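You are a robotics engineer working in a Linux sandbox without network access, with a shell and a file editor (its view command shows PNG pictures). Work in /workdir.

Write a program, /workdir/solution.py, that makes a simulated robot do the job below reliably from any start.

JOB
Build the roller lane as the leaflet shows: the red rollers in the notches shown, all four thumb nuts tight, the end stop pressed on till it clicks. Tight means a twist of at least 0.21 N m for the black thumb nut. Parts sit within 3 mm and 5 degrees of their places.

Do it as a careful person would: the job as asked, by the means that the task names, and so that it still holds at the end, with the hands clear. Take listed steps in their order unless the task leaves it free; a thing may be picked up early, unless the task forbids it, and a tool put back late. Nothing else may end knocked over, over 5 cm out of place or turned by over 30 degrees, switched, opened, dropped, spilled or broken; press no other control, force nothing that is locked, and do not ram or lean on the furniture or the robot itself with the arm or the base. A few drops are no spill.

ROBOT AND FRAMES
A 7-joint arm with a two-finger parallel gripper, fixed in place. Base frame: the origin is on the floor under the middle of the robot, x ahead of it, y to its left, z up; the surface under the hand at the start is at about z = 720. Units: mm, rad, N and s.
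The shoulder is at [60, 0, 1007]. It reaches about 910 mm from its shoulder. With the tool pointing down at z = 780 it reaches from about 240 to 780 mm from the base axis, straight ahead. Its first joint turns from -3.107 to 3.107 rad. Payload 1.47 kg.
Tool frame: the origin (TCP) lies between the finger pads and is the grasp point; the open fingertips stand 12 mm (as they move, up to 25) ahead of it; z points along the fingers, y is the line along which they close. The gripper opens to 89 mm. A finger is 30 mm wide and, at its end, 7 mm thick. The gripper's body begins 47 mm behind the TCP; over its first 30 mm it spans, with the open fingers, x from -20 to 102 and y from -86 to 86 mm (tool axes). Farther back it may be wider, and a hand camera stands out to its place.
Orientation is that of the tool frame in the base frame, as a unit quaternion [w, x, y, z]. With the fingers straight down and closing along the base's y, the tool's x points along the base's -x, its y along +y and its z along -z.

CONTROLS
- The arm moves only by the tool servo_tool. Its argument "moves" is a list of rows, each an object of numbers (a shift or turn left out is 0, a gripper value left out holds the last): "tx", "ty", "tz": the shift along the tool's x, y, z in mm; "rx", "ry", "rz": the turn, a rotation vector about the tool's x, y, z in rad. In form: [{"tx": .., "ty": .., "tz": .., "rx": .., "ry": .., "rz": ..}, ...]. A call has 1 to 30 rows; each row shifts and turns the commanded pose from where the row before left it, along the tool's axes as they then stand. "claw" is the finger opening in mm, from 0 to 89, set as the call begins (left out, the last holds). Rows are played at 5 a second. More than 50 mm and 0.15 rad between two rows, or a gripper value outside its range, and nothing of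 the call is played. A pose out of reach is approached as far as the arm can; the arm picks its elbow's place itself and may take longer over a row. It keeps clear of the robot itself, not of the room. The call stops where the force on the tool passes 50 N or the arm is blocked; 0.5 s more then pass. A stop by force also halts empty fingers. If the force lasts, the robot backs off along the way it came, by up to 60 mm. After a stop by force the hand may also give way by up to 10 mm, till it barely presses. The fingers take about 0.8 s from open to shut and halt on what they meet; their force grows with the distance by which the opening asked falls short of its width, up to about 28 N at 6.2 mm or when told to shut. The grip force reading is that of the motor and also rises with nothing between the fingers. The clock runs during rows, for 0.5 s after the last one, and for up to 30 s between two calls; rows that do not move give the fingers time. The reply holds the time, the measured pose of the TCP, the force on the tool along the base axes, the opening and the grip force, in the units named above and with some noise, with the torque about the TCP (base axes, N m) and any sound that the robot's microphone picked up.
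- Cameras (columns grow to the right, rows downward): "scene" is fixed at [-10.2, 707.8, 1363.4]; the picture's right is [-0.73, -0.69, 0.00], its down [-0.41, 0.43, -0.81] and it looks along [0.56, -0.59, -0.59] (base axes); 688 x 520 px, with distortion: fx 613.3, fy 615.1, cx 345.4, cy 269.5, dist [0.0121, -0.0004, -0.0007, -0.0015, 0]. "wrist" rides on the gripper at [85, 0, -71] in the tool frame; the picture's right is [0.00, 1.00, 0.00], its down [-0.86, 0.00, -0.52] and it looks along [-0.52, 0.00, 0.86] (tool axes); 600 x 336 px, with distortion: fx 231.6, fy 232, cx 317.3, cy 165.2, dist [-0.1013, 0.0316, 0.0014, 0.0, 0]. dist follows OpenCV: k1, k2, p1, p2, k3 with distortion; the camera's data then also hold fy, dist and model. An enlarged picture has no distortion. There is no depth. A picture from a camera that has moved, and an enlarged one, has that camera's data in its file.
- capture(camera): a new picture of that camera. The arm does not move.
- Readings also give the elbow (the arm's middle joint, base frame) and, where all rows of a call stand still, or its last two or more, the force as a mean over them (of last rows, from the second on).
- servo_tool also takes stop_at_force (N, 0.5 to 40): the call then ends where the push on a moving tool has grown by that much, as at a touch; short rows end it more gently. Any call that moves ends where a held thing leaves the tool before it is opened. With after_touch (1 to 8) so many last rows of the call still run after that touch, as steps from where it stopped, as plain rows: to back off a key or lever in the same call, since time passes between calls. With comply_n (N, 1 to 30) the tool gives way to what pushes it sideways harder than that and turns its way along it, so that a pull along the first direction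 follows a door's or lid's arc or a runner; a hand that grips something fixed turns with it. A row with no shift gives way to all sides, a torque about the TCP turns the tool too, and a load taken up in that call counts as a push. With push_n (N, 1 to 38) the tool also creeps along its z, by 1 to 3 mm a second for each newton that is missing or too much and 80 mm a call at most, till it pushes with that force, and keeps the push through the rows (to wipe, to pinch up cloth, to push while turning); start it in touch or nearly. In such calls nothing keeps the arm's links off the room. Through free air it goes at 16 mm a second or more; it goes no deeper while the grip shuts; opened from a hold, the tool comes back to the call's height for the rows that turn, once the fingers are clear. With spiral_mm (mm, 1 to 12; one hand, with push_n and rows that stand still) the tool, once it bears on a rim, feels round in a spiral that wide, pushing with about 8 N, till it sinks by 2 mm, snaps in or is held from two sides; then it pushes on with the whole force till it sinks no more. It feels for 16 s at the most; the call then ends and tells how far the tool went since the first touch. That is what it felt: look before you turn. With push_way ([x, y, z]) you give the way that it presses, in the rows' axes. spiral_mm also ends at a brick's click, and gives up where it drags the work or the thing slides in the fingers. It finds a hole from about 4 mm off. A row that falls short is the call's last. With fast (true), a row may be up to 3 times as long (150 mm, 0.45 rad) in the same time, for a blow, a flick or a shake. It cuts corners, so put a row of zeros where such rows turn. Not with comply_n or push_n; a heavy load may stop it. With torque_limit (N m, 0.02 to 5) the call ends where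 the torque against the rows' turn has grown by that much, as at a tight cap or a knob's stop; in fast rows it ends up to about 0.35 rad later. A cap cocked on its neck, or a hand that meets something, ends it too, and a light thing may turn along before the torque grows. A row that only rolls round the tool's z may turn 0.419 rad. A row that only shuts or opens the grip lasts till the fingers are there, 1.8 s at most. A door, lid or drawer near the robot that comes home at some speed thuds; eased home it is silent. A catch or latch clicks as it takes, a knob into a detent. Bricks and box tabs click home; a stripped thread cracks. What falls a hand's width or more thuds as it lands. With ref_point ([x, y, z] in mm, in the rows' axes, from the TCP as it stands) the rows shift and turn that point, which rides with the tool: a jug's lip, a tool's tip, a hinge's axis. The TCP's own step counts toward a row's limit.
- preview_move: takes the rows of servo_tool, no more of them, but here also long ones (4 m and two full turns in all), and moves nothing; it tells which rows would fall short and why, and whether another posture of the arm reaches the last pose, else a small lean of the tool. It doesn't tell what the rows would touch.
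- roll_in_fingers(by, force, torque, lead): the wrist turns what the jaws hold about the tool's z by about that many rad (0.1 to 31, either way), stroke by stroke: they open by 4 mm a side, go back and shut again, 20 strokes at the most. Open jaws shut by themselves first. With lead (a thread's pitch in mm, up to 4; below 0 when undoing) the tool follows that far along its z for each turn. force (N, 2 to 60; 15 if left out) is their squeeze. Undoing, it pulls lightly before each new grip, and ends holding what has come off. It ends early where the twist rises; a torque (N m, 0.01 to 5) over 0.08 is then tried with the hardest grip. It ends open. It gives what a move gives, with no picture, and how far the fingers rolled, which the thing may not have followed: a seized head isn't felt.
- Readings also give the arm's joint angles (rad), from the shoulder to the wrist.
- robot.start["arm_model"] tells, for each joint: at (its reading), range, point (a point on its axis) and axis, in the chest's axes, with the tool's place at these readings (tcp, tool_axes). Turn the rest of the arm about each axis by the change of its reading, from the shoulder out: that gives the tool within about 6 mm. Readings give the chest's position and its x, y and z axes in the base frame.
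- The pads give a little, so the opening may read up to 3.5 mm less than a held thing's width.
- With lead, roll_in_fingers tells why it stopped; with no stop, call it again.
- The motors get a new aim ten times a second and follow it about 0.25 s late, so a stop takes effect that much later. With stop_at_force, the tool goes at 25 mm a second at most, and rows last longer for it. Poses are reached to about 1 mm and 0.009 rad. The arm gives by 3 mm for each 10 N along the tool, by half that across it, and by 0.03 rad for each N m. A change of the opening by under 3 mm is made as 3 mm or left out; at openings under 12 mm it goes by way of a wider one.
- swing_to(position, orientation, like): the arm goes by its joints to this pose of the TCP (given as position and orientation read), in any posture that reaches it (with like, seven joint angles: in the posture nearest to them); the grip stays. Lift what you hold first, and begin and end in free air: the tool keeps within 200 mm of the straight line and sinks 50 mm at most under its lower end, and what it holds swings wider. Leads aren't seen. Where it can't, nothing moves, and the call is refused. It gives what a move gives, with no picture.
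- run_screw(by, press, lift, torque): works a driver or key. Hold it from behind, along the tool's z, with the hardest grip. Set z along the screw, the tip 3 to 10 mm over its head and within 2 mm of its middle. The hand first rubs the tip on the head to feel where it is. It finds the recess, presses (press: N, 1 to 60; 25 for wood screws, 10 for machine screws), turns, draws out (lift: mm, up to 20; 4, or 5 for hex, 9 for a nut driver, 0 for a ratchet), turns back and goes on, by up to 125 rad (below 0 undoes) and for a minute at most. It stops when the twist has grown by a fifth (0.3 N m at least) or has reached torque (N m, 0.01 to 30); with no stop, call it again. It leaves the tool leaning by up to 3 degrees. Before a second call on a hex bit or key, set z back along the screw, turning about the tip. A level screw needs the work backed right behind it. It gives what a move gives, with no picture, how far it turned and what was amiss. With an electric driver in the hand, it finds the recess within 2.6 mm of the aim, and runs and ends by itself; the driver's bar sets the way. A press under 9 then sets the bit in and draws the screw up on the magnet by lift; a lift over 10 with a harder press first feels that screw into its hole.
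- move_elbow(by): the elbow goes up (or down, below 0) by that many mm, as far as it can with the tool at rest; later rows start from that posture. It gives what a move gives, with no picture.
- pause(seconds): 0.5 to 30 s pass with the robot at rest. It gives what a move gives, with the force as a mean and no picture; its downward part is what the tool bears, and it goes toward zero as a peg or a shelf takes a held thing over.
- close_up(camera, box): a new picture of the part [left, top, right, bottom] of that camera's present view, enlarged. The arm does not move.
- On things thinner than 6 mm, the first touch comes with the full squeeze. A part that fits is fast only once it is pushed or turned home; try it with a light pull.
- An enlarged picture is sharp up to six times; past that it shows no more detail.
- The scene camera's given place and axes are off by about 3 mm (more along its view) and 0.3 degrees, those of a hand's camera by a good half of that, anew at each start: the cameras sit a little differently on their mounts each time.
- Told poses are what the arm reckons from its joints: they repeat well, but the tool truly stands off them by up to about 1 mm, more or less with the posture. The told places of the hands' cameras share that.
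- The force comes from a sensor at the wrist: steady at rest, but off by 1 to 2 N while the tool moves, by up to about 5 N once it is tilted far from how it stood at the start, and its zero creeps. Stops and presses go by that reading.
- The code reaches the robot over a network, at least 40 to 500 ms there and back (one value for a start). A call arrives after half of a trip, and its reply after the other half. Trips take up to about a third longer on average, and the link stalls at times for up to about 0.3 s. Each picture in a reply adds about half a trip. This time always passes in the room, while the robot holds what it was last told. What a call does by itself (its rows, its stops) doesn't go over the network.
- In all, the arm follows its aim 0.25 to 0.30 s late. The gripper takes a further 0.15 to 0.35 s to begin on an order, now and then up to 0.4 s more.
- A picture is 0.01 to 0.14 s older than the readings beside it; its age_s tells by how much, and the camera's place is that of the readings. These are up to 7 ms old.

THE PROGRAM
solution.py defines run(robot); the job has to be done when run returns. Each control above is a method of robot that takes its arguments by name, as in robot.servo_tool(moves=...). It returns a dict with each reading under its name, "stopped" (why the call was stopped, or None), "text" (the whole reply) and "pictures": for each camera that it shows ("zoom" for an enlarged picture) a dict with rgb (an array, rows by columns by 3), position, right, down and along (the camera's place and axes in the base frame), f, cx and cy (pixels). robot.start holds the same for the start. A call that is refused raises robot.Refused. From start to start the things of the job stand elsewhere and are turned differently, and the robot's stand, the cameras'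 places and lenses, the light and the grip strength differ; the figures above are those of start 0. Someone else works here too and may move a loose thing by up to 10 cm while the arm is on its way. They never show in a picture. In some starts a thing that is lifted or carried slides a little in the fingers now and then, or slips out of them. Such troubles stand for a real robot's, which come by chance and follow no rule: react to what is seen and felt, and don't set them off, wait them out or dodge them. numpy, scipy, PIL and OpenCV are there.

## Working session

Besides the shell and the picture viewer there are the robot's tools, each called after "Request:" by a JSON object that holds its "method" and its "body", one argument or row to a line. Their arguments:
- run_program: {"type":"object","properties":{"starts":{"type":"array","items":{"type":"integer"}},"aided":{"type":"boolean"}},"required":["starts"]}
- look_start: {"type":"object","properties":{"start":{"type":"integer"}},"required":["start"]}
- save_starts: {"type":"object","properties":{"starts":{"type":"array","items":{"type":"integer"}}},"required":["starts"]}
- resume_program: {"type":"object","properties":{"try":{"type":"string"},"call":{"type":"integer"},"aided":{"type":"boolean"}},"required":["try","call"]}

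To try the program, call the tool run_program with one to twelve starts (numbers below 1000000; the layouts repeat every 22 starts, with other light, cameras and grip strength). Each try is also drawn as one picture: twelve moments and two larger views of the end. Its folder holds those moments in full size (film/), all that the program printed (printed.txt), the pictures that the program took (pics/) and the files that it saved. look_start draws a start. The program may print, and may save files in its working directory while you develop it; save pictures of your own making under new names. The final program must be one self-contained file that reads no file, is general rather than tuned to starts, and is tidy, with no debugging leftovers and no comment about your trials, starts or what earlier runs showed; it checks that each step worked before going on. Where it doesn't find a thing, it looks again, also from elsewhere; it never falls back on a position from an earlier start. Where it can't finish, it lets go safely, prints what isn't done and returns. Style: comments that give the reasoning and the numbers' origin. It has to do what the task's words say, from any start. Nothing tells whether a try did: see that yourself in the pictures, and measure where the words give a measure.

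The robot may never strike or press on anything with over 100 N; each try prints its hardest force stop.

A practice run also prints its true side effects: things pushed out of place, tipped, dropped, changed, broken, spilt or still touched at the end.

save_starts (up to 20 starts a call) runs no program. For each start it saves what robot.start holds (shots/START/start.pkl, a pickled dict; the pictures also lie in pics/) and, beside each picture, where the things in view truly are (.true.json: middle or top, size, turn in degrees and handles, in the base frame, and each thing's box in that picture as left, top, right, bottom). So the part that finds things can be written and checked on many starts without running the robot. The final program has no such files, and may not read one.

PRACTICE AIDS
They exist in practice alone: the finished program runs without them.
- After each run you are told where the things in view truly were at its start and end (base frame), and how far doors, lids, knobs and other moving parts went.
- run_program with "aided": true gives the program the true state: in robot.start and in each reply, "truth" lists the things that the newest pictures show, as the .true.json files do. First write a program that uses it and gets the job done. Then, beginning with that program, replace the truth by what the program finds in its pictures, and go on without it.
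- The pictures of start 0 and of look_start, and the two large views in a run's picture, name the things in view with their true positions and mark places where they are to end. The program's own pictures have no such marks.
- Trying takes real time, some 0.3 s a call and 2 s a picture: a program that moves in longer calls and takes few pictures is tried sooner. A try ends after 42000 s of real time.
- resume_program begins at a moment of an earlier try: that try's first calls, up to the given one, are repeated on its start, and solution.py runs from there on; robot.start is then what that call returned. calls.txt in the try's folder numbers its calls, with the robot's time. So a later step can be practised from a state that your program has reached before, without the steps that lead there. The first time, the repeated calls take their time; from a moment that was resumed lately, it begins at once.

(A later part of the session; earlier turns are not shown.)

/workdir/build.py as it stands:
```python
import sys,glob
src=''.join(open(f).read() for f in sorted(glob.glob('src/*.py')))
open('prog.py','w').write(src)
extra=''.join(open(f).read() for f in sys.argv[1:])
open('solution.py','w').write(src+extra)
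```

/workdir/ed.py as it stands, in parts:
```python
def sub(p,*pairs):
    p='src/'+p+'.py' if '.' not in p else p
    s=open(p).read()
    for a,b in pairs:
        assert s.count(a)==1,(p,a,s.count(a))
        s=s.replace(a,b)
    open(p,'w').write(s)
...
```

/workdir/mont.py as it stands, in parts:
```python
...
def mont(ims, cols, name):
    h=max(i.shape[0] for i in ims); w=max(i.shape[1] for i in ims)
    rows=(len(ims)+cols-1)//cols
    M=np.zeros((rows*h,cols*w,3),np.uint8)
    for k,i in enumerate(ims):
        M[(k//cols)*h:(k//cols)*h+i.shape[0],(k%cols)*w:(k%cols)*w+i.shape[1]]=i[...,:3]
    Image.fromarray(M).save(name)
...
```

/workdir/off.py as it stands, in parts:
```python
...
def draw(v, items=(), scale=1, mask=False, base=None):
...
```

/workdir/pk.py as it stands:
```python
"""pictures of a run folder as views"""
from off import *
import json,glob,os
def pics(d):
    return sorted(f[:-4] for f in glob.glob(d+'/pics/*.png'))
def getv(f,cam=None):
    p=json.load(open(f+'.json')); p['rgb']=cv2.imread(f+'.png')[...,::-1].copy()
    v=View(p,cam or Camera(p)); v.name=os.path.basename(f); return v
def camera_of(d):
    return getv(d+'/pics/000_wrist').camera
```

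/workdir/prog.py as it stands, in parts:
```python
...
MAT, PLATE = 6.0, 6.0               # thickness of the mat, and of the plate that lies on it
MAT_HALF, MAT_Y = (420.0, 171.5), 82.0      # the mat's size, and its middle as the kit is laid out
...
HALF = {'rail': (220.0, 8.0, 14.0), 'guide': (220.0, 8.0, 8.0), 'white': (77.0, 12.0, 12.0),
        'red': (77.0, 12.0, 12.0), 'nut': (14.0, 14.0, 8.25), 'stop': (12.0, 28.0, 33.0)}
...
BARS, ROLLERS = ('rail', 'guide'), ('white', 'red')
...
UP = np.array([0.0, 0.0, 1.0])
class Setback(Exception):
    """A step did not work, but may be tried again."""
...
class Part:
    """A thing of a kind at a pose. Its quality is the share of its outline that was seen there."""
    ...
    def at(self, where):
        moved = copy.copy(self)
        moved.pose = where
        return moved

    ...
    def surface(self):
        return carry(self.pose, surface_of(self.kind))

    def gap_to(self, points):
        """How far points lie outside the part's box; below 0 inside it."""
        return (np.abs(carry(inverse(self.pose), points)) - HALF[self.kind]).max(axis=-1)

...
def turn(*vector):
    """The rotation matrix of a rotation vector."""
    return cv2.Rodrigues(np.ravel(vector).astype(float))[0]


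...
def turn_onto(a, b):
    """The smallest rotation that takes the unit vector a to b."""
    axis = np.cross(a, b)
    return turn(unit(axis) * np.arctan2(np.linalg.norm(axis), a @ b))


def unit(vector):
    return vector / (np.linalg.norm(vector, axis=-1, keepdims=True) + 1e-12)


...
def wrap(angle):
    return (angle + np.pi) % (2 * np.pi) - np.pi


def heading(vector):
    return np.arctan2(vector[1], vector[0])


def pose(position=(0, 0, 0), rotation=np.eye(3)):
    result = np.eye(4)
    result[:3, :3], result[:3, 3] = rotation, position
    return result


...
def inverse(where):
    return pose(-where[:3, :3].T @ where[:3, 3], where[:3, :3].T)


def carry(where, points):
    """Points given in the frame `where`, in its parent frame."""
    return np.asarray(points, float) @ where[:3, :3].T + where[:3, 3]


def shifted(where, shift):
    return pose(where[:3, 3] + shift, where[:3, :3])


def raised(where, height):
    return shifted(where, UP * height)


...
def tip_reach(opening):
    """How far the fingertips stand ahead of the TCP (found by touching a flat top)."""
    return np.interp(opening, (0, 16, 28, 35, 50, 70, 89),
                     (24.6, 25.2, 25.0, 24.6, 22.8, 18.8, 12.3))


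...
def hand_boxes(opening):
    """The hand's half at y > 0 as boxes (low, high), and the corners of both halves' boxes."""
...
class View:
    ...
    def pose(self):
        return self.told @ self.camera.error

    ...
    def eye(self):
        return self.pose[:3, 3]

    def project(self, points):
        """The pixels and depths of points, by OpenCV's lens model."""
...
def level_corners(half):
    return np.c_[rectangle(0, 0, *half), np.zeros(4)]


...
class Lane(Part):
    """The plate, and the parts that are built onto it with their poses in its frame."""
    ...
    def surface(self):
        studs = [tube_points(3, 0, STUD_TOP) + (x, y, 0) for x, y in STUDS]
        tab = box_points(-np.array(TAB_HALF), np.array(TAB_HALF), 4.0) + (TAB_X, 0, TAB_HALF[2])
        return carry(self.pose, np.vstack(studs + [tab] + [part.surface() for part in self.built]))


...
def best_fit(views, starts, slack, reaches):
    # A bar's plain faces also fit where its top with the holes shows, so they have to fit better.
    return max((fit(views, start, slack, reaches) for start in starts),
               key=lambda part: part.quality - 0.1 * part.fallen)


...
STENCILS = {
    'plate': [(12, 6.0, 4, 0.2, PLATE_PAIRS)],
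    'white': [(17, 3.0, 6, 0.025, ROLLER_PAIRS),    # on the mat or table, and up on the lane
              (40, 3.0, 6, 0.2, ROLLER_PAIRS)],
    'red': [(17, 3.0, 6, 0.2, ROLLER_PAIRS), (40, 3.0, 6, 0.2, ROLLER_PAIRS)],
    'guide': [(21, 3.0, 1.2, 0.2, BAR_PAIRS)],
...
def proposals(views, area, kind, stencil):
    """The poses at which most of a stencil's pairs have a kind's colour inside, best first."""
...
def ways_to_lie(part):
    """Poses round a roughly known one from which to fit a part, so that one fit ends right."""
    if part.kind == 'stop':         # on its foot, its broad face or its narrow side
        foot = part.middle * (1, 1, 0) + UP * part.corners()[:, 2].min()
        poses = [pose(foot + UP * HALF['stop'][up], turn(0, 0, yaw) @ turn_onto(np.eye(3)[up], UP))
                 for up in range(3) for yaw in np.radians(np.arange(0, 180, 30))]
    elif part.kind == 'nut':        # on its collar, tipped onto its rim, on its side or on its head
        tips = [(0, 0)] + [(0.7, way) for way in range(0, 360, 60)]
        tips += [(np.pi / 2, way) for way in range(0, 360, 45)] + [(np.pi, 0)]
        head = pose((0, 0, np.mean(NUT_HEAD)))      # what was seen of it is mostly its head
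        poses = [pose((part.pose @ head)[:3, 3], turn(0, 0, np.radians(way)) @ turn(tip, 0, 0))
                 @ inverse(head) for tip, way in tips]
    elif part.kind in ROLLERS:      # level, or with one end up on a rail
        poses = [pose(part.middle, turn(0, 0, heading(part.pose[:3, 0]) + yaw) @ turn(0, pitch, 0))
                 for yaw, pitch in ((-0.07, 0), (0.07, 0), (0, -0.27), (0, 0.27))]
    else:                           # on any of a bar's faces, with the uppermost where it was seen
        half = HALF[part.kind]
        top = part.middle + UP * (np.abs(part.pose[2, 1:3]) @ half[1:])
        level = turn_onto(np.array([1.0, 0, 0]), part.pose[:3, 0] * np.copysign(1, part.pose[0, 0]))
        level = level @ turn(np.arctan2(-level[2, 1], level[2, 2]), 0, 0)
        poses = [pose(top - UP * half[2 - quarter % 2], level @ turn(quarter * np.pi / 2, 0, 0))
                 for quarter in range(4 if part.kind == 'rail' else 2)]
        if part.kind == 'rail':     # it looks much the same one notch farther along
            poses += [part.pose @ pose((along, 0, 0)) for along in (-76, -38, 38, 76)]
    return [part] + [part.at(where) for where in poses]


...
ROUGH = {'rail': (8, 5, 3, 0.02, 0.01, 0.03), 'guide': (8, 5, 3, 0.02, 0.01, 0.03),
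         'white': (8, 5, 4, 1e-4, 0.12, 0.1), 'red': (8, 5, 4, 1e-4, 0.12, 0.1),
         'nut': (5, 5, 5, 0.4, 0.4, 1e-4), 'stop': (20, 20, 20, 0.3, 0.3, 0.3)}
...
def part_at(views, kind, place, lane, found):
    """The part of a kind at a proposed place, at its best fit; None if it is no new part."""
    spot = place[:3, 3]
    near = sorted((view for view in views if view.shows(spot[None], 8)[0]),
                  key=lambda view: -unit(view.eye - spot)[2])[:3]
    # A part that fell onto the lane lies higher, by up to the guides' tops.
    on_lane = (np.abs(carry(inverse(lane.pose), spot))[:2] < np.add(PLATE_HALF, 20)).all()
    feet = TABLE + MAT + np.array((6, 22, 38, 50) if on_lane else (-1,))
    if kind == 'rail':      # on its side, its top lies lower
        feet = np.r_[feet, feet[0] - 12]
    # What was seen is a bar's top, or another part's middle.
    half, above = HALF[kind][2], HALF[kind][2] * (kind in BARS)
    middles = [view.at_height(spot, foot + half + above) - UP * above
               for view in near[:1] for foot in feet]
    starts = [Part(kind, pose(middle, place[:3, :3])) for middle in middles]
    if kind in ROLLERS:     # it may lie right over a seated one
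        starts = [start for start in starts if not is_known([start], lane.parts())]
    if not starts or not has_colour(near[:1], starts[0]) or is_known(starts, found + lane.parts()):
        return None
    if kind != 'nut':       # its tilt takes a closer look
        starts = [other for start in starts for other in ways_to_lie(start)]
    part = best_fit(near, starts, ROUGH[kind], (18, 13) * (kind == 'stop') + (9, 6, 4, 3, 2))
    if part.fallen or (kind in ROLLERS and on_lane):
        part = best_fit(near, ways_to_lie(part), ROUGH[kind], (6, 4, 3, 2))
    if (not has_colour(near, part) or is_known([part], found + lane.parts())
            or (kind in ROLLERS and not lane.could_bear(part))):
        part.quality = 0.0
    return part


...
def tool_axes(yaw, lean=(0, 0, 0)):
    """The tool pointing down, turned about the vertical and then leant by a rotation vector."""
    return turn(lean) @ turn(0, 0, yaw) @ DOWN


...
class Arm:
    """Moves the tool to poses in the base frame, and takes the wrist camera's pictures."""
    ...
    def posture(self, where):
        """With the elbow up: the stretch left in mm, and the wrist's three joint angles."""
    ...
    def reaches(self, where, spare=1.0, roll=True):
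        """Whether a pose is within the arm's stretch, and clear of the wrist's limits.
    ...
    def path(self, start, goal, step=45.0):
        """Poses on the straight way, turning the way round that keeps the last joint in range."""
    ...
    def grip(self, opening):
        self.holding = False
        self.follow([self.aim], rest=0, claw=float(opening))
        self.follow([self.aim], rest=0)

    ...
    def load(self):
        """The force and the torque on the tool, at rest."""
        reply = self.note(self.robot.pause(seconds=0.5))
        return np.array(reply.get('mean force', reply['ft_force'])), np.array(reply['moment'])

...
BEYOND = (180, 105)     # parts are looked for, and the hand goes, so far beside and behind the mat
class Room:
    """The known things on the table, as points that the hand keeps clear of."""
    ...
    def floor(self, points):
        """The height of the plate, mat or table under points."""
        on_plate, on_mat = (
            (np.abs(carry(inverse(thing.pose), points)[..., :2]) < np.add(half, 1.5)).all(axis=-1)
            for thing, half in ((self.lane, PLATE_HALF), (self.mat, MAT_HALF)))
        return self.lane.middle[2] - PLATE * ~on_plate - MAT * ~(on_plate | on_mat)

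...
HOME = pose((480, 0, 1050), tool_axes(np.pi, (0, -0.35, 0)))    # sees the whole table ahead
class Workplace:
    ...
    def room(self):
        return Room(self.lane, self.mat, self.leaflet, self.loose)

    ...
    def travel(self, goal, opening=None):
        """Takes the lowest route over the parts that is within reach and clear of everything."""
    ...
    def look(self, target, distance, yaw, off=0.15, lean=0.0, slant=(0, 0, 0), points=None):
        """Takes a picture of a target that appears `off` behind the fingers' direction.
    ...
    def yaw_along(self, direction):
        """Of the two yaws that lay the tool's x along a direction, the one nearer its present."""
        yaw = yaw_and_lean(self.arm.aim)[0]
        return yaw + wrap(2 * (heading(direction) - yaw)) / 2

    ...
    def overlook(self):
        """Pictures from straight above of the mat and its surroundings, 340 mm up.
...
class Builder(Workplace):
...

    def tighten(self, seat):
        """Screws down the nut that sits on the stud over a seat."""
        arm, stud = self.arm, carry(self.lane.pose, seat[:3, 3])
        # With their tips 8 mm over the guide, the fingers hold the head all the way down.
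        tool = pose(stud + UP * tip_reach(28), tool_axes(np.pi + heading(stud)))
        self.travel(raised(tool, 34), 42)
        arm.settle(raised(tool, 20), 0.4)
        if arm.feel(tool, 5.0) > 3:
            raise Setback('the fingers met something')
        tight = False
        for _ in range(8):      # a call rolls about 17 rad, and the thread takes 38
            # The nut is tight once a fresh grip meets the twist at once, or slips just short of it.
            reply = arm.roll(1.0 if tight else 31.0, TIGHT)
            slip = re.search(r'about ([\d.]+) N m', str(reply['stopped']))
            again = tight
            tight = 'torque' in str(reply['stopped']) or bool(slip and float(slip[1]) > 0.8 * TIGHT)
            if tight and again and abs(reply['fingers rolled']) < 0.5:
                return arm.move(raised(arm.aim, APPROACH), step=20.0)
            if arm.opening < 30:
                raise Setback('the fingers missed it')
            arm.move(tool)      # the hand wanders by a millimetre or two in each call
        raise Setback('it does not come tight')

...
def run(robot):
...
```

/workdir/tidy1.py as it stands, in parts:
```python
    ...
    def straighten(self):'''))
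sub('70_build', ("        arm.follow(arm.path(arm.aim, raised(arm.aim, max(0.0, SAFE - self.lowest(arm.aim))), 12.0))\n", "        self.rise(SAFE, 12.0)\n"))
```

View /workdir/v/a.png

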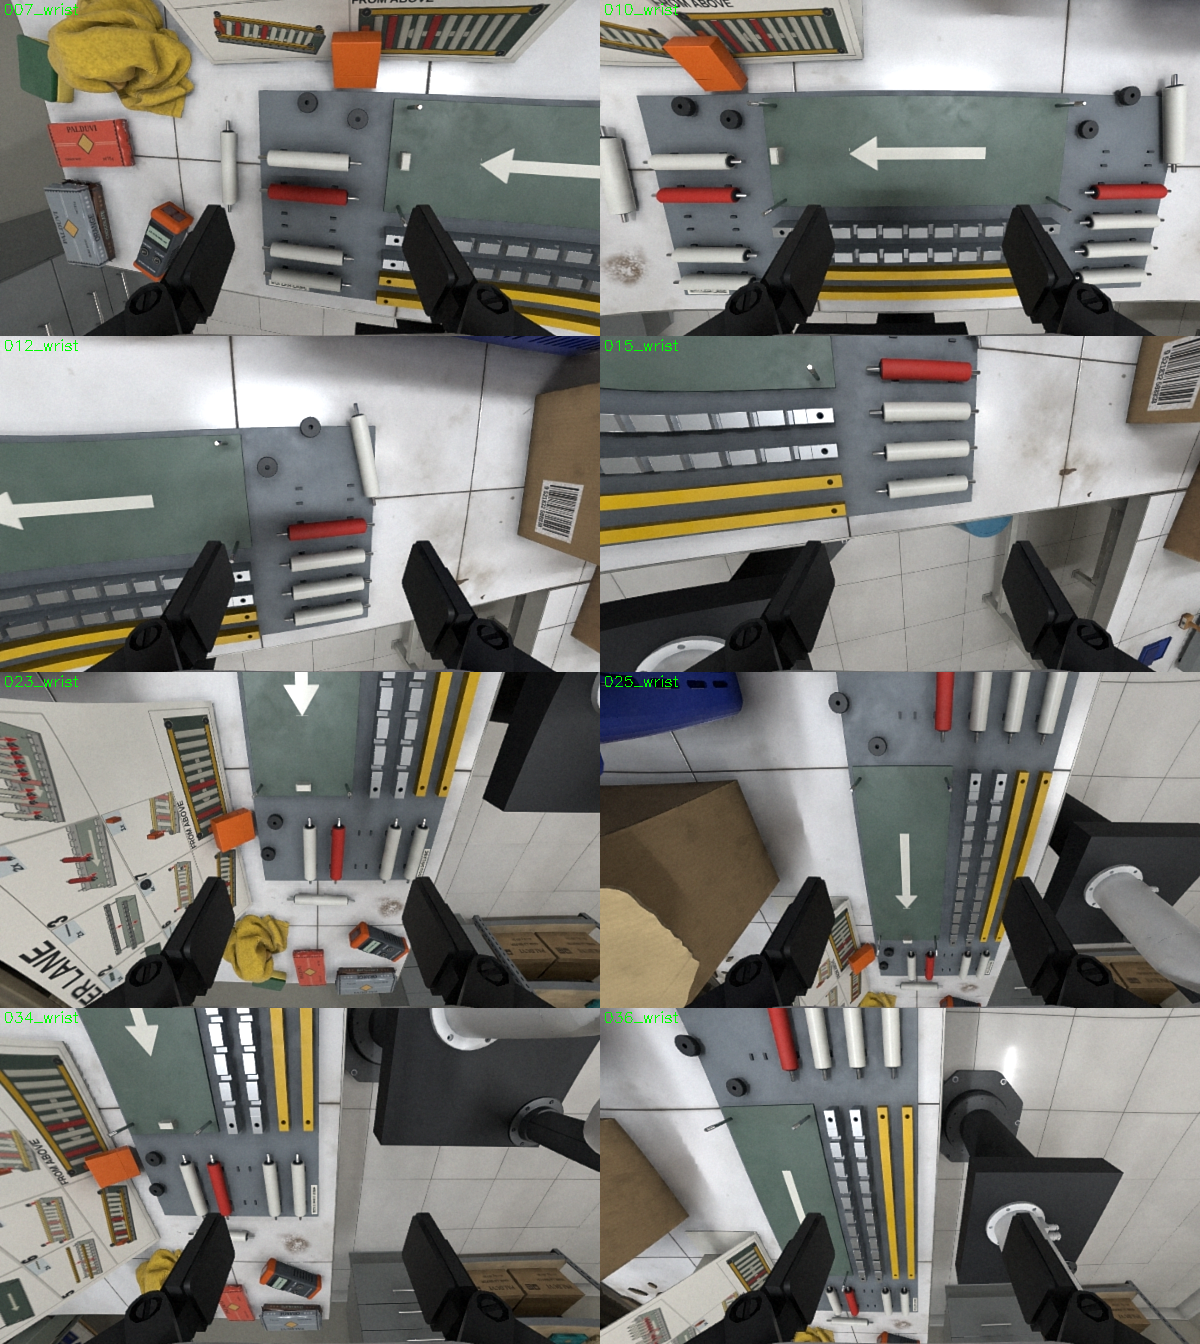

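```bash
cd /workdir && cat > t38.py <<'E'
from pk import *
d='runs/039_start20'; cam=camera_of(d)
V=[getv(d+'/pics/%s_wrist'%n,cam) for n in ('007','010','012','015','017','020')]
lane=Lane(pose((524,-30,732),turn(0,0,np.pi/2)))
mat=Part('mat',lane.pose@pose((0,MAT_Y,-PLATE)))
corners = carry(mat.pose, level_corners(np.add(MAT_HALF, BEYOND)))
area = np.c_[corners.min(axis=0), corners.max(axis=0)][:2]
P=proposals(V,area,'stop',STENCILS['stop'][0])
for p in P:
    r=part_at(V,'stop',p,lane,[])
    print(p[:3,3], r and (r.middle,r.quality,r.pose[2,:3]))
ims=[]
r=part_at(V,'stop',P[0],lane,[])
st=[Part('stop',pose((632,235,752+dz),turn(0,0,y)@turn(0,t,0))) for y in (0,) for t in (0,0.15,0.3) for dz in (0,)]
b=best_fit([V[0],V[1],V[5]],st,ROUGH['stop'],(18,13,9,6,4,3,2)); print(b.middle,b.quality,b.pose[:3,:3])
for v in (V[0],V[1],V[5]):
    u=v.project(b.middle)[0].astype(int)
    for it in ([r] if r else [],[b]):
        im=draw(v,it,3); x0=max(0,u[0]*3-200); y0=max(0,u[1]*3-150); ims.append(im[y0:y0+300,x0:x0+400])
mont(ims[0::2]+ims[1::2],3,'v/a.png')
S=pickle.load(open('runs/038_start44/states.pkl','rb')); s=S[sorted(S)[0]]['d']
L=np.array(s['lane']['d']['pose']['__arr']); print(inverse(L)@np.array(s['leaflet']['__arr']))
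E
python3 t38.py
```

```text
[645.5 254.  750. ] (array([650.96, 249.95, 744.96]), 0.6756756756756757, array([ 0.96,  0.07, -0.26]))
[385.5 526.  750. ] (array([390.9 , 521.92, 761.65]), 0.5601851851851852, array([0.3 , 0.91, 0.3 ]))
[393.5 566.  750. ] (array([392.03, 550.67, 760.86]), 0.5277777777777778, array([-0.02, -0.01,  1.  ]))
[641.82 249.76 749.77] 0.5876288659793815 [[ 0.92 -0.01  0.38]
 [ 0.02  1.   -0.02]
 [-0.38  0.03  0.92]]
[[  -1.     -0.      0.    167.19]
 [   0.     -0.52    0.85 -152.81]
 [   0.      0.85    0.52   28.8 ]
 [   0.      0.      0.      1.  ]]
```

View /workdir/v/a.png

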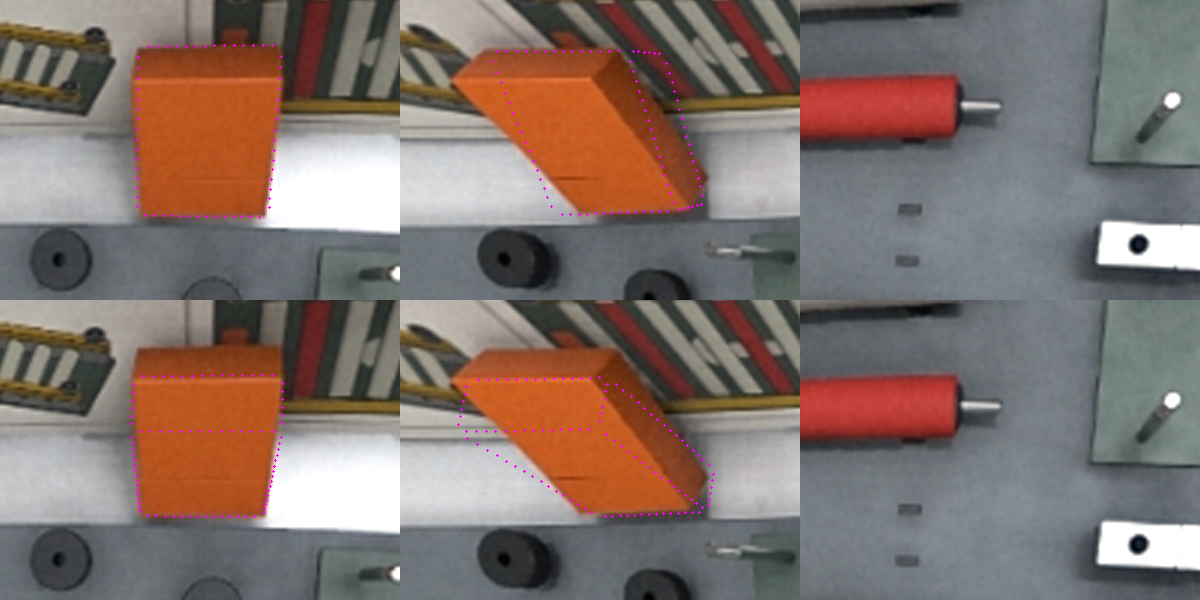

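```bash
cd /workdir && cat ed.py && cat > e3.py <<'E'
from ed import *
sub('30_find',("""    if part.kind == 'stop':         # on its foot, its broad face or its narrow side
        foot = part.middle * (1, 1, 0) + UP * part.corners()[:, 2].min()
        poses = [pose(foot + UP * HALF['stop'][up], turn(0, 0, yaw) @ turn_onto(np.eye(3)[up], UP))
                 for up in range(3) for yaw in np.radians(np.arange(0, 180, 30))]
""","""    if part.kind == 'stop':         # on any face, or on an edge as it leans against something
        foot = part.middle * (1, 1, 0) + UP * part.corners()[:, 2].min()
        ups = [(up, 180) for up in np.eye(3)]
        ups += [(0.87 * a + 0.5 * b, 360) for a, b in itertools.permutations(np.eye(3), 2)]
        poses = [pose(foot + UP * (up @ HALF['stop']), turn(0, 0, yaw) @ turn_onto(unit(up), UP))
                 for up, period in ups for yaw in np.radians(np.arange(0, period, 30))]
"""))
E
python3 e3.py && python3 build.py && cat > t38.py <<'E'
from pk import *
import time
d='runs/039_start20'; cam=camera_of(d)
lane=Lane(pose((524,-30,732),turn(0,0,np.pi/2)))
mat=Part('mat',lane.pose@pose((0,MAT_Y,-PLATE)))
corners = carry(mat.pose, level_corners(np.add(MAT_HALF, BEYOND)))
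area = np.c_[corners.min(axis=0), corners.max(axis=0)][:2]
F=[f for f in pics(d) if 'wrist' in f]
# sets of six overlook views
W=[getv(f,cam) for f in F if abs(json.load(open(f+'.json'))['position'][2]-1060)<14 and json.load(open(f+'.json'))['right'][1]<-0.8]
print(len(W))
for k in range(0,len(W)-5,18):
    V=W[k:k+6]; t=time.time()
    P=proposals(V,area,'stop',STENCILS['stop'][0])
    print([v.name[:4] for v in V])
    for p in P:
        r=part_at(V,'stop',p,lane,[])
        print('  ',p[:3,3], r and (r.middle,round(r.quality,2),r.pose[2,:3]), round(time.time()-t,1))
E
python3 t38.py
```

```text
def sub(p,*pairs):
    p='src/'+p+'.py' if '.' not in p else p
    s=open(p).read()
    for a,b in pairs:
        assert s.count(a)==1,(p,a,s.count(a))
        s=s.replace(a,b)
    open(p,'w').write(s)
def between(p,a,b,new):
    p='src/'+p+'.py' if '.' not in p else p
    s=open(p).read(); assert s.count(a)==1,(a,s.count(a))
    i=s.index(a); j=s.index(b,i+1) if b else len(s)
    open(p,'w').write(s[:i]+new+s[j:])
114
['007_', '010_', '012_', '015_', '017_', '020_']
   [645.5 254.  750. ] (array([648.78, 249.6 , 750.83]), 0.94, array([ 0.7 , -0.01,  0.72])) 2.6
   [385.5 526.  750. ] (array([385.26, 521.57, 774.34]), 0.0, array([0.17, 0.87, 0.47])) 5.0
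   [393.5 566.  750. ] (array([384.79, 560.53, 756.36]), 0.0, array([0.95, 0.2 , 0.23])) 7.5
['1089', '1091', '1093', '1095', '1097', '1099']
   [641.5 246.  750. ] (array([648.66, 249.54, 751.31]), 0.91, array([ 0.69, -0.  ,  0.72])) 2.5
   [385.5 530.  750. ] (array([376.89, 529.59, 765.56]), 0.0, array([0.26, 0.26, 0.93])) 5.0
   [393.5 566.  750. ] (array([377.56, 568.35, 740.34]), 0.0, array([0.87, 0.29, 0.39])) 7.4
['1168', '1170', '1172', '1174', '1176', '1178']
   [625.5 254.  750. ] (array([643.33, 249.1 , 745.81]), 0.77, array([ 0.69, -0.  ,  0.72])) 2.4
   [385.5 526.  750. ] (array([388.24, 528.1 , 770.98]), 0.57, array([-0.03,  0.74,  0.67])) 4.8
   [401.5 530.  750. ] None 4.8
   [393.5 566.  750. ] (array([383.41, 569.93, 738.51]), 0.59, array([ 0.66, -0.09,  0.74])) 7.3
['1247', '1249', '1251', '1253', '1255', '1257']
   [629.5 258.  750. ] (array([643.91, 248.5 , 752.02]), 0.66, array([ 0.83, -0.01,  0.55])) 2.4
   [625.5 234.  750. ] (array([643.54, 247.63, 749.51]), 0.59, array([0.45, 0.25, 0.86])) 4.8
   [381.5 514.  750. ] (array([376.5 , 514.43, 776.01]), 0.0, array([0.  , 0.65, 0.76])) 7.2
   [401.5 526.  750. ] None 7.2
   [393.5 566.  750. ] (array([395.01, 557.18, 749.96]), 0.59, array([-0.2 ,  0.8 ,  0.57])) 9.5
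['132_', '135_', '137_', '139_', '141_', '144_']
   [637.5 250.  750. ] (array([648.69, 249.25, 751.56]), 0.95, array([ 0.69, -0.02,  0.72])) 2.5
   [385.5 526.  750. ] (array([383.62, 538.76, 760.05]), 0.0, array([-0.17,  0.6 ,  0.78])) 4.9
   [401.5 530.  750. ] None 4.9
   [393.5 566.  750. ] (array([384.78, 568.36, 739.42]), 0.56, array([ 0.64, -0.06,  0.76])) 7.3
['240_', '242_', '244_', '246_', '249_', '251_']
   [645.5 258.  750. ] (array([648.81, 249.34, 751.88]), 0.88, array([ 0.69, -0.02,  0.72])) 2.6
   [385.5 514.  750. ] (array([387.32, 510.93, 766.13]), 0.0, array([0.16, 0.94, 0.31])) 5.0
   [389.5 558.  750. ] (array([377.6 , 558.83, 748.41]), 0.0, array([0.88, 0.44, 0.17])) 7.6
['347_', '350_', '352_', '354_', '356_', '358_']
   [645.5 254.  750. ] (array([648.63, 249.64, 751.32]), 0.94, array([ 0.7 , -0.01,  0.72])) 2.6
   [389.5 522.  750. ] (array([379.39, 522.63, 756.57]), 0.0, array([ 0.58,  0.81, -0.11])) 5.1
   [393.5 566.  750. ] (array([378.91, 574.1 , 739.29]), 0.0, array([ 0.76, -0.05,  0.65])) 7.6
```

```bash
cd /workdir && cat > e3.py <<'E'
from ed import *
sub('30_find',("""    if part.fallen or (kind in ROLLERS and on_lane):
""","""    if part.fallen or (kind in ROLLERS and on_lane) or (kind == 'stop' and part.quality < 0.9):
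"""))
E
python3 e3.py && python3 build.py && cat > sim.py <<'E'
"""Offline test of the planning alone: perfect arm, perfect sight.  python3 sim.py from to [far]"""
import sys, pickle, time, traceback, io, contextlib
import prog as P
from prog import *
np.set_printoptions(precision=2, suppress=True, linewidth=220)
START=pickle.load(open('shots/19/start.pkl','rb'))
LEAF=pose((167.2,-152.8,28.8),np.array([[-1,0,0],[0,-0.522,0.853],[0,0.853,0.522]]))
class Refused(Exception): pass
class Robot:
    start=START; Refused=Refused
class V:
    def __init__(s,tool): s.tool=tool
    def hide(s,c): pass
LOG=[]
class FakeArm(Arm):
    def note2(s,where):
        j=list(s.reply['joint angles']); r=s.posture(where).roll
        j[6]=j[6]+wrap(r-j[6]); j[2]=j[4]=0; j[5]=1
        s.reply={'joint angles':j,'stopped':None}; s.tool=s.aim=where
    def follow(s,poses,rest=2,**o):
        if 'claw' in o: s.opening=o['claw'] if o['claw']>0 else s.job.width-1
        for w in poses:
            if s.posture(w).stretch<0: LOG.append('STRETCH %s'%w[:3,3]); 
            s.note2(w)
            if abs(s.reply['joint angles'][6])>3.14: LOG.append('ROLL'); s.reply['joint angles'][6]=wrap(s.reply['joint angles'][6])
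        return True
    def move(s,*goals,step=45.0,**o):
        if step==4.0:
            p=s.job.dragged; d=goals[1][:3,3]-goals[0][:3,3]
            p.pose=shifted(p.pose,d*(0.6 if p.kind in ROLLERS else 0.9)); LOG.append('dragged %s %s'%(p.kind,d))
        Arm.move(s,*goals,step=step,**o)
    def feel(s,goal,force,step=2.0,**o):
        if sys._getframe(1).f_code.co_name=='touch_down': goal=raised(goal,4)
        left=8.0 if sys._getframe(1).f_code.co_name=='press' else 0.0
        s.follow(s.path(s.aim,goal,10)); return left
    def settle(s,goal,*a): s.move(goal)
    def load(s): return np.zeros(3),np.zeros(3)
    def bear_down(s,*a): s.snapped=True
    def roll(s,*a): s.opening=36; return {'stopped':'torque','fingers rolled':0}
    def swing(s,goal): s.note2(goal); s.reply['joint angles'][6]=s.posture(goal).roll
    def view(s,points=None): return V(s.tool)
def _fit(views,start,*a):
    r=start.at(start.pose); r.quality=0.95; return r
P.fit=_fit; P.best_fit=lambda v,st,*a:_fit(v,st[0]); P.support=lambda *a:1.0; P.has_colour=lambda *a:True
P.Arm=FakeArm
class Job(Builder):
    def __init__(s,robot):
        super().__init__(robot); s.arm.job=s
    def find_lane(s):
        s.arm.swing(HOME); s.lane=Lane(W['lane']); s.mat=Part('mat',W['lane']@pose((0,MAT_Y,-PLATE))); s.loose=[]
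    def read_leaflet(s,views):
        s.leaflet=W['lane']@LEAF; return [1,4]
    def survey(s,views=None):
        if not views: s.overlook()
        else: s.loose=W['parts']
    def right_way_up(s,stop):
        end, axis = stop.pose @ pose((0, 0, HALF['stop'][2])), stop.pose[:3, 2]
        s.look(end[:3, 3], 200, s.yaw_along(stop.pose[:3, 1]), slant=-axis * (1, 1, 0)); return stop
    def inspect(s,part):
        try: return super().inspect(part)
        except Setback:
            if part not in s.loose: s.loose.append(part)
            raise
    def drag_clear(s,part):
        s.dragged=[p for p in s.loose if np.allclose(p.middle,part.middle)][0]; return super().drag_clear(part)
    def set_down(s,goals):
        LOG.append('stopover '+s.held.kind); return super().set_down(goals)
    def persist(s,name,action,recover=None):
        def act():
            try: return action()
            except Setback as e:
                tb=traceback.extract_tb(e.__traceback__)
                LOG.append('%s: %s [%s]'%(name,e,'>'.join('%s:%d'%(f.name,f.lineno) for f in tb[2:] if 'prog' in f.filename))); raise
        return super().persist(name,act,recover)
P.Builder=Job
def nominal(lx,ly):
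    y90=turn(0,0,-np.pi/2); parts=[]
    for k,x,z in (('rail',-115,740),('rail',-156,740),('guide',-197,734),('guide',-237,734)): parts.append(Part(k,pose((lx+x,ly,z),y90)))
    for x in (-9,-61,-113,-165,-217):
        for y in (340,-340): parts.append(Part('red' if x==-61 else 'white',pose((lx+x,ly+y,738),y90)))
    for y in (272,332,-272,-332): parts.append(Part('nut',pose((lx+53,ly+y,734.25))))
    parts.append(Part('stop',pose((lx+53,ly+395,759),y90)))
    for p in parts: p.quality=0.9
    return parts
def rest(p,room):
    pts=p.surface(); p.pose=raised(p.pose,(room.floor(pts)-pts[:,2]).max())
def layout(seed,far=1.0):
    g=np.random.default_rng(seed)
    lx,ly=g.choice([524,574,624,674]),g.choice([-130,-80,-30,20,70])
    L=pose((lx,ly,732),turn(0,0,np.pi/2)); parts=nominal(lx,ly)
    lane,mat,leaf=Lane(L),Part('mat',L@pose((0,MAT_Y,-PLATE))),L@LEAF
    moved=list(g.choice(range(4,14),g.integers(1,4),replace=False))+list(g.choice(range(14,18),g.integers(1,5),replace=False))+[18]*(g.random()<0.7)+[g.integers(4)]*(g.random()<0.25)
    for i in moved:
        p=parts[i]; home=p.pose; room=Room(lane,mat,None,[q for q in parts if q is not p])
        for t in range(300):
            r={'nut':70,'stop':150}.get(p.kind,70 if p.kind in BARS else 170)*far*np.sqrt(g.random()); a=g.random()*7
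            yaw=g.random()*2*np.pi if p.kind not in BARS else np.pi/2+np.pi*g.integers(2)+g.normal()*0.04
            R=turn(0,0,yaw); xy=home[:2,3]+r*np.array([np.cos(a),np.sin(a)])
            if p.kind=='nut' and 84<xy[0]-lx<100: R=turn(0,0,g.normal()*0.2)@turn(0,0.63,0); xy[0]=lx+98
            lean=False
            if p.kind=='stop':
                u=g.random()
                if u<0.3: R=R@turn(0,np.pi/2,0)
                elif u<0.4: R=R@turn(np.pi/2,0,0)
                elif u<0.6 and xy[1]-ly<450:
                    lean=True; R=turn(0,0,g.normal()*0.1)@turn(0,g.uniform(0.55,1.1),0)@turn(0,0,np.pi/2*(g.random()<0.25)); xy[0]=lx+110
            p.pose=pose((*xy,800),R); rest(p,room)
            if lean:
                p.pose=shifted(p.pose,(carry(inverse(leaf),p.corners())[:,2].min()/0.853,0,0)); rest(p,room)
                p.pose=shifted(p.pose,(carry(inverse(leaf),p.corners())[:,2].min()/0.853,0,0))
            s=p.surface(); c=carry(inverse(leaf),s)
            on_sheet=(c[:,0]>-320)&(c[:,0]<115)
            if (p.gap_to(room.points).min()>8 and (room.floor(p.corners(6))<731).all() and (lean or not (c[on_sheet,2]<8).any())
                and s[:,0].max()-lx<89.5+105 and s[:,0].min()-lx>-305 and np.abs(s[:,1]-ly).max()<420+115 and np.hypot(*xy)<850): break
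        else: p.pose=home
    return {'lane':L,'parts':parts,'moved':moved}
def go(world):
    global W; W=world; LOG.clear(); out=io.StringIO()
    with contextlib.redirect_stdout(out): P.run(Robot())
    return 'is built' in out.getvalue()
def tell(w):
    return '; '.join('%s %s z%s x%s'%(w['parts'][i].kind,(w['parts'][i].middle-w['lane'][:3,3]*(1,1,0)).round(),w['parts'][i].pose[:3,2].round(1),w['parts'][i].pose[:3,0].round(1)) for i in w['moved'])
if __name__=='__main__':
    import collections
    seeds=range(int(sys.argv[1]),int(sys.argv[2])) if sys.argv[1]!='s' else map(int,sys.argv[2:])
    for seed in seeds:
        w=layout(seed); d=tell(w); t=time.time(); ok=go(w)
        print(seed,w['lane'][:2,3],'OK' if ok else 'FAIL','%.0fs'%(time.time()-t),dict(collections.Counter(LOG)) or '',flush=True)
        if not ok: print('     ',d,flush=True)
E
cat > t39.py <<'E'
import sim; from sim import *
import collections
parts=nominal(674,-30); parts[15].pose=pose((775,268,728.25)); 
w={'lane':pose((674,-30,732),turn(0,0,np.pi/2)),'parts':parts}
t=time.time(); print(go(w),time.time()-t); print(collections.Counter(LOG))
E
python3 t39.py
```

```text
False 39.652644634246826
Counter({'thumb nut: there is no clear way for the hand [install:1965>tighten:1883>travel:1320>route_to:1345]': 10})
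```

```bash
cd /workdir && cat > t40.py <<'E'
from sim import *
arm=FakeArm(Robot())
print(arm.shoulder,arm.upper,arm.fore,arm.wrist_back,arm.wrist_aside,arm.crank)
for x,y in ((745,-235),(745,175),(695,-335),(745,275),(745,-335)):
    for z in (784+25,784+45,784+59,784+85):
        t=pose((x,y,z),tool_axes(np.pi+heading((x,y))))
        print(x,y,z,np.array(arm.posture(t)), [round(arm.posture(pose((x,y,z),tool_axes(np.pi+heading((x,y)),unit(np.cross((x-60,y,0),UP))*l))).stretch) for l in (0.03,0.06,0.1)])
m=START['arm_model']; print(np.array(m['range']))
E
python3 t40.py; grep -n "roll_in" runs/039_start19/calls.txt | head -3; sed -n 560,600p runs/039_start19/calls.txt | cut -c1-150
```

```text
[  59.9    0.  1007. ] 297.62971961818596 351.17979725491045 246.7923970384942 76.00916236871842 0.2224303458409893
745 -235 809 [-1.3   0.    1.42 -0.02] [6, 14, 24]
745 -235 829 [-3.1   0.    1.45 -0.02] [4, 12, 22]
745 -235 843 [-4.73  0.    1.48 -0.02] [3, 10, 20]
745 -235 869 [-8.53  0.    1.51 -0.02] [-1, 7, 17]
745 175 809 [15.84  0.    1.22  0.02] [23, 31, 41]
745 175 829 [13.98  0.    1.27  0.02] [22, 29, 39]
745 175 843 [12.31  0.    1.3   0.02] [20, 27, 37]
745 175 869 [8.41 0.   1.37 0.02] [16, 24, 34]
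695 -335 809 [ 4.93  0.    1.31 -0.04] [12, 20, 30]
695 -335 829 [ 3.11  0.    1.37 -0.04] [11, 18, 28]
695 -335 843 [ 1.47  0.    1.41 -0.04] [9, 17, 27]
695 -335 869 [-2.37  0.    1.52 -0.04] [5, 13, 23]
745 275 809 [-15.21   0.     1.42   0.03] [-8, 0, 10]
745 275 829 [-16.98   0.     1.45   0.03] [-9, -2, 8]
745 275 843 [-18.57   0.     1.47   0.03] [-11, -3, 7]
745 275 869 [-22.29   0.     1.51   0.03] [-15, -7, 3]
745 -335 809 [-39.53   0.     1.42  -0.03] [-32, -25, -15]
745 -335 829 [-41.24   0.     1.45  -0.03] [-34, -26, -16]
745 -335 843 [-42.77   0.     1.47  -0.03] [-35, -28, -18]
745 -335 869 [-46.37   0.     1.51  -0.03] [-39, -31, -21]
[[-3.05  3.05]
 [-2.02  2.06]
 [-3.05  3.05]
 [-0.05  3.16]
 [-3.05  3.05]
 [-1.66  3.11]
 [-3.05  3.05]]
470:470 982.8 s roll_in_fingers
472:472 1054.7 s roll_in_fingers
474:474 1074.8 s roll_in_fingers
560 1400.0 s servo_tool
561 1401.4 s servo_tool
562 1402.4 s swing_to
563 1406.8 s servo_tool
564 1407.1 s close_up
565 1410.6 s servo_tool
566 1410.9 s close_up
567 1413.2 s servo_tool
568 1413.5 s close_up
569 1420.1 s servo_tool
570 1420.4 s close_up
571 1422.9 s servo_tool
572 1423.9 s servo_tool
573 1428.2 s servo_tool
574 1428.5 s capture
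575 1431.5 s servo_tool
576 1431.7 s capture
577 1434.7 s servo_tool
578 1434.9 s capture
579 1437.5 s servo_tool
580 1437.8 s capture
581 1440.7 s servo_tool
582 1441.0 s capture
583 1443.9 s servo_tool
584 1444.2 s capture
585 1451.4 s servo_tool
586 1451.7 s close_up
587 1454.1 s servo_tool
588 1454.3 s close_up
589 1456.0 s servo_tool
590 1459.0 s servo_tool
591 1460.9 s swing_to
592 1462.4 s servo_tool
593 1463.8 s servo_tool
594 1465.2 s servo_tool
595 1466.2 s swing_to
596 1470.6 s servo_tool
597 1470.8 s close_up
598 1474.4 s servo_tool
599 1474.6 s close_up
600 1481.2 s servo_tool
```

```bash
cd /workdir && cat > e3.py <<'E'
from ed import *
sub('70_build',("""        # With their tips 8 mm over the guide, the fingers hold the head all the way down.
        tool = pose(stud + UP * tip_reach(28), tool_axes(np.pi + heading(stud)))
        self.travel(raised(tool, 34), 42)
""","""        tool = self.over_nut(stud)
        self.travel(raised(tool, 34), 42)
"""),
('''    def tighten(self, seat):
''','''    def over_nut(self, middle):
        """The tool's pose for turning a nut that is to end with its middle at a point.

        With their tips 8 mm over the guide, the fingers hold the head all the way down. At the
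        end of its reach the hand leans a little, which the pads take up as they turn."""
        outward = unit(np.cross(middle - self.arm.shoulder, UP))
        for lean in np.arange(0, 0.15, 0.02):
            axes = tool_axes(np.pi + heading(middle), lean * outward)
            tool = pose(middle + 4 * UP - (tip_reach(28) - 4) * axes[:, 2], axes)
            if self.arm.reaches(raised(tool, 34), 0.3):
                return tool
        raise Setback('its stud is out of reach')

    def tighten(self, seat):
'''))
E
python3 e3.py && cat > dev_x.py <<'E'

def run(robot):
    arm = Arm(robot)
    arm.swing(HOME)
    arm.grip(0)
    back = 663.5
    for y, z in ((-335, 762), (-335, 810), (-335, 870), (-335, 930), (-335, 990), (-250, 762), (-250, 735)):
        axes = tool_axes(np.pi, (0, -0.9, 0))
        def at(b): return pose(np.array((back + b, y, z)) - tip_reach(0) * axes[:, 2], axes)
        if z < 760: arm.move(raised(at(45), 60))
        arm.move(at(45))
        left = arm.feel(at(165), 2.5, step=3.0)
        c = carry(arm.tool, hand_boxes(0)[1].reshape(-1, 3)); k = c[:, 0].argmax()
        print(y, z, 'left %.1f' % left, arm.reply['stopped'], 'front', (c[k] - (back, 0, 720)).round(1), arm.reply['ft_force'])
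        arm.move(at(45), step=20.0)
    arm.move(raised(arm.aim, 150))
E
python3 build.py dev_x.py; head -3 runs/039_start12/calls.txt
```

```text
1 3.4 s swing_to
2 3.5 s capture
3 4.4 s servo_tool
```

Request:
{"method": "run_program", "body": {
  "starts": [12]
}}

```text
start 12: the program ran to its end; ended at 78 s after 27 calls; force stops 0; side effects: none; picture: runs/041_start12/film.png
truly, at the start (base frame, mm): notched rail middle [459.0, 70.0, 740.0], turned -90.0 degrees; yellow guide middle [377.0, 70.0, 734.0], turned -90.0 degrees; notched rail middle [418.0, 70.0, 740.0], turned -90.0 degrees; yellow guide middle [337.0, 70.0, 734.0], turned -90.0 degrees; white roller middle [461.0, 410.0, 738.0], turned -90.0 degrees; red brake roller middle [513.0, -270.0, 738.0], turned -90.0 degrees; white roller middle [357.0, 410.0, 738.0], turned -90.0 degrees; white roller middle [409.0, -270.0, 738.0], turned -90.0 degrees; red brake roller middle [513.0, 410.0, 738.0], turned -90.0 degrees; white roller middle [746.0, -342.0, 732.0], turned 88.0 degrees; white roller middle [409.0, 410.0, 738.0], turned -90.0 degrees; white roller middle [461.0, -270.0, 738.0], turned -90.0 degrees; white roller middle [565.0, 410.0, 738.0], turned -90.0 degrees; white roller middle [357.0, -270.0, 738.0], turned -90.0 degrees; black thumb nut middle [674.0, 375.0, 728.0], turned 175.0 degrees; black thumb nut middle [614.0, 331.0, 734.0], turned 68.0 degrees
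truly, at the end (base frame, mm): notched rail middle [459.0, 70.0, 740.0], turned -90.0 degrees; yellow guide middle [377.0, 70.0, 734.0], turned -90.0 degrees; notched rail middle [418.0, 70.0, 740.0], turned -90.0 degrees; yellow guide middle [337.0, 70.0, 734.0], turned -90.0 degrees; red brake roller middle [513.0, -270.0, 738.0], turned -90.0 degrees; white roller middle [357.0, 410.0, 738.0], turned -90.0 degrees; white roller middle [409.0, -270.0, 738.0], turned -90.0 degrees; white roller middle [746.0, -342.0, 732.0], turned 88.0 degrees; white roller middle [409.0, 410.0, 738.0], turned -90.0 degrees; white roller middle [461.0, -270.0, 738.0], turned -90.0 degrees; white roller middle [357.0, -270.0, 738.0], turned -90.0 degrees; black thumb nut middle [559.0, -212.0, 734.0], turned 105.0 degrees; black thumb nut middle [627.0, -262.0, 734.0], turned -90.0 degrees; pandan wafer multipack middle [851.0, -359.0, 889.0], turned 87.0 degrees; strawberry wafer multipack middle [851.0, -356.0, 977.0], turned 87.0 degrees; strawberry wafer multipack middle [917.0, -358.0, 977.0], turned 87.0 degrees
-335 762 left 34.1 stopped in row 30: the force on the tool changed by as much as was asked; the commanded pose now lies on the row's line, as far along as the tool got front [ 140.3 -340.9   55.7] [-0.7, 0.1, 0.5]
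-335 810 left 51.6 stopped in row 25: the force on the tool changed by as much as was asked; the commanded pose now lies on the row's line, as far along as the tool got front [ 122.8 -342.2  103.2] [-1.1, -0.1, 0.5]
-335 870 left 45.3 stopped in row 28: the force on the tool changed by as much as was asked; the commanded pose now lies on the row's line, as far along as the tool got front [ 129.  -341.7  161.1] [-0.4, -0.3, 0.3]
-335 930 left 69.1 stopped in row 19: the force on the tool changed by as much as was asked; the commanded pose now lies on the row's line, as far along as the tool got front [ 105.2 -342.2  221.1] [-1.3, 0.4, -1.5]
-335 990 left 40.0 stopped in row 28: the force on the tool changed by as much as was asked; the commanded pose now lies on the row's line, as far along as the tool got front [ 134.3 -341.4  282.2] [-1.1, 0.4, 0.6]
-250 762 left 36.1 stopped in row 30: the force on the tool changed by as much as was asked; the commanded pose now lies on the row's line, as far along as the tool got front [ 138.3 -243.1   55.8] [0.0, 0.1, 0.4]
-250 735 left 26.7 stopped in row 4: the force on the tool changed by as much as was asked; the commanded pose now lies on the row's line, as far along as the tool got front [ 147.6 -243.1   27.4] [-0.3, 0.0, 0.4]
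```

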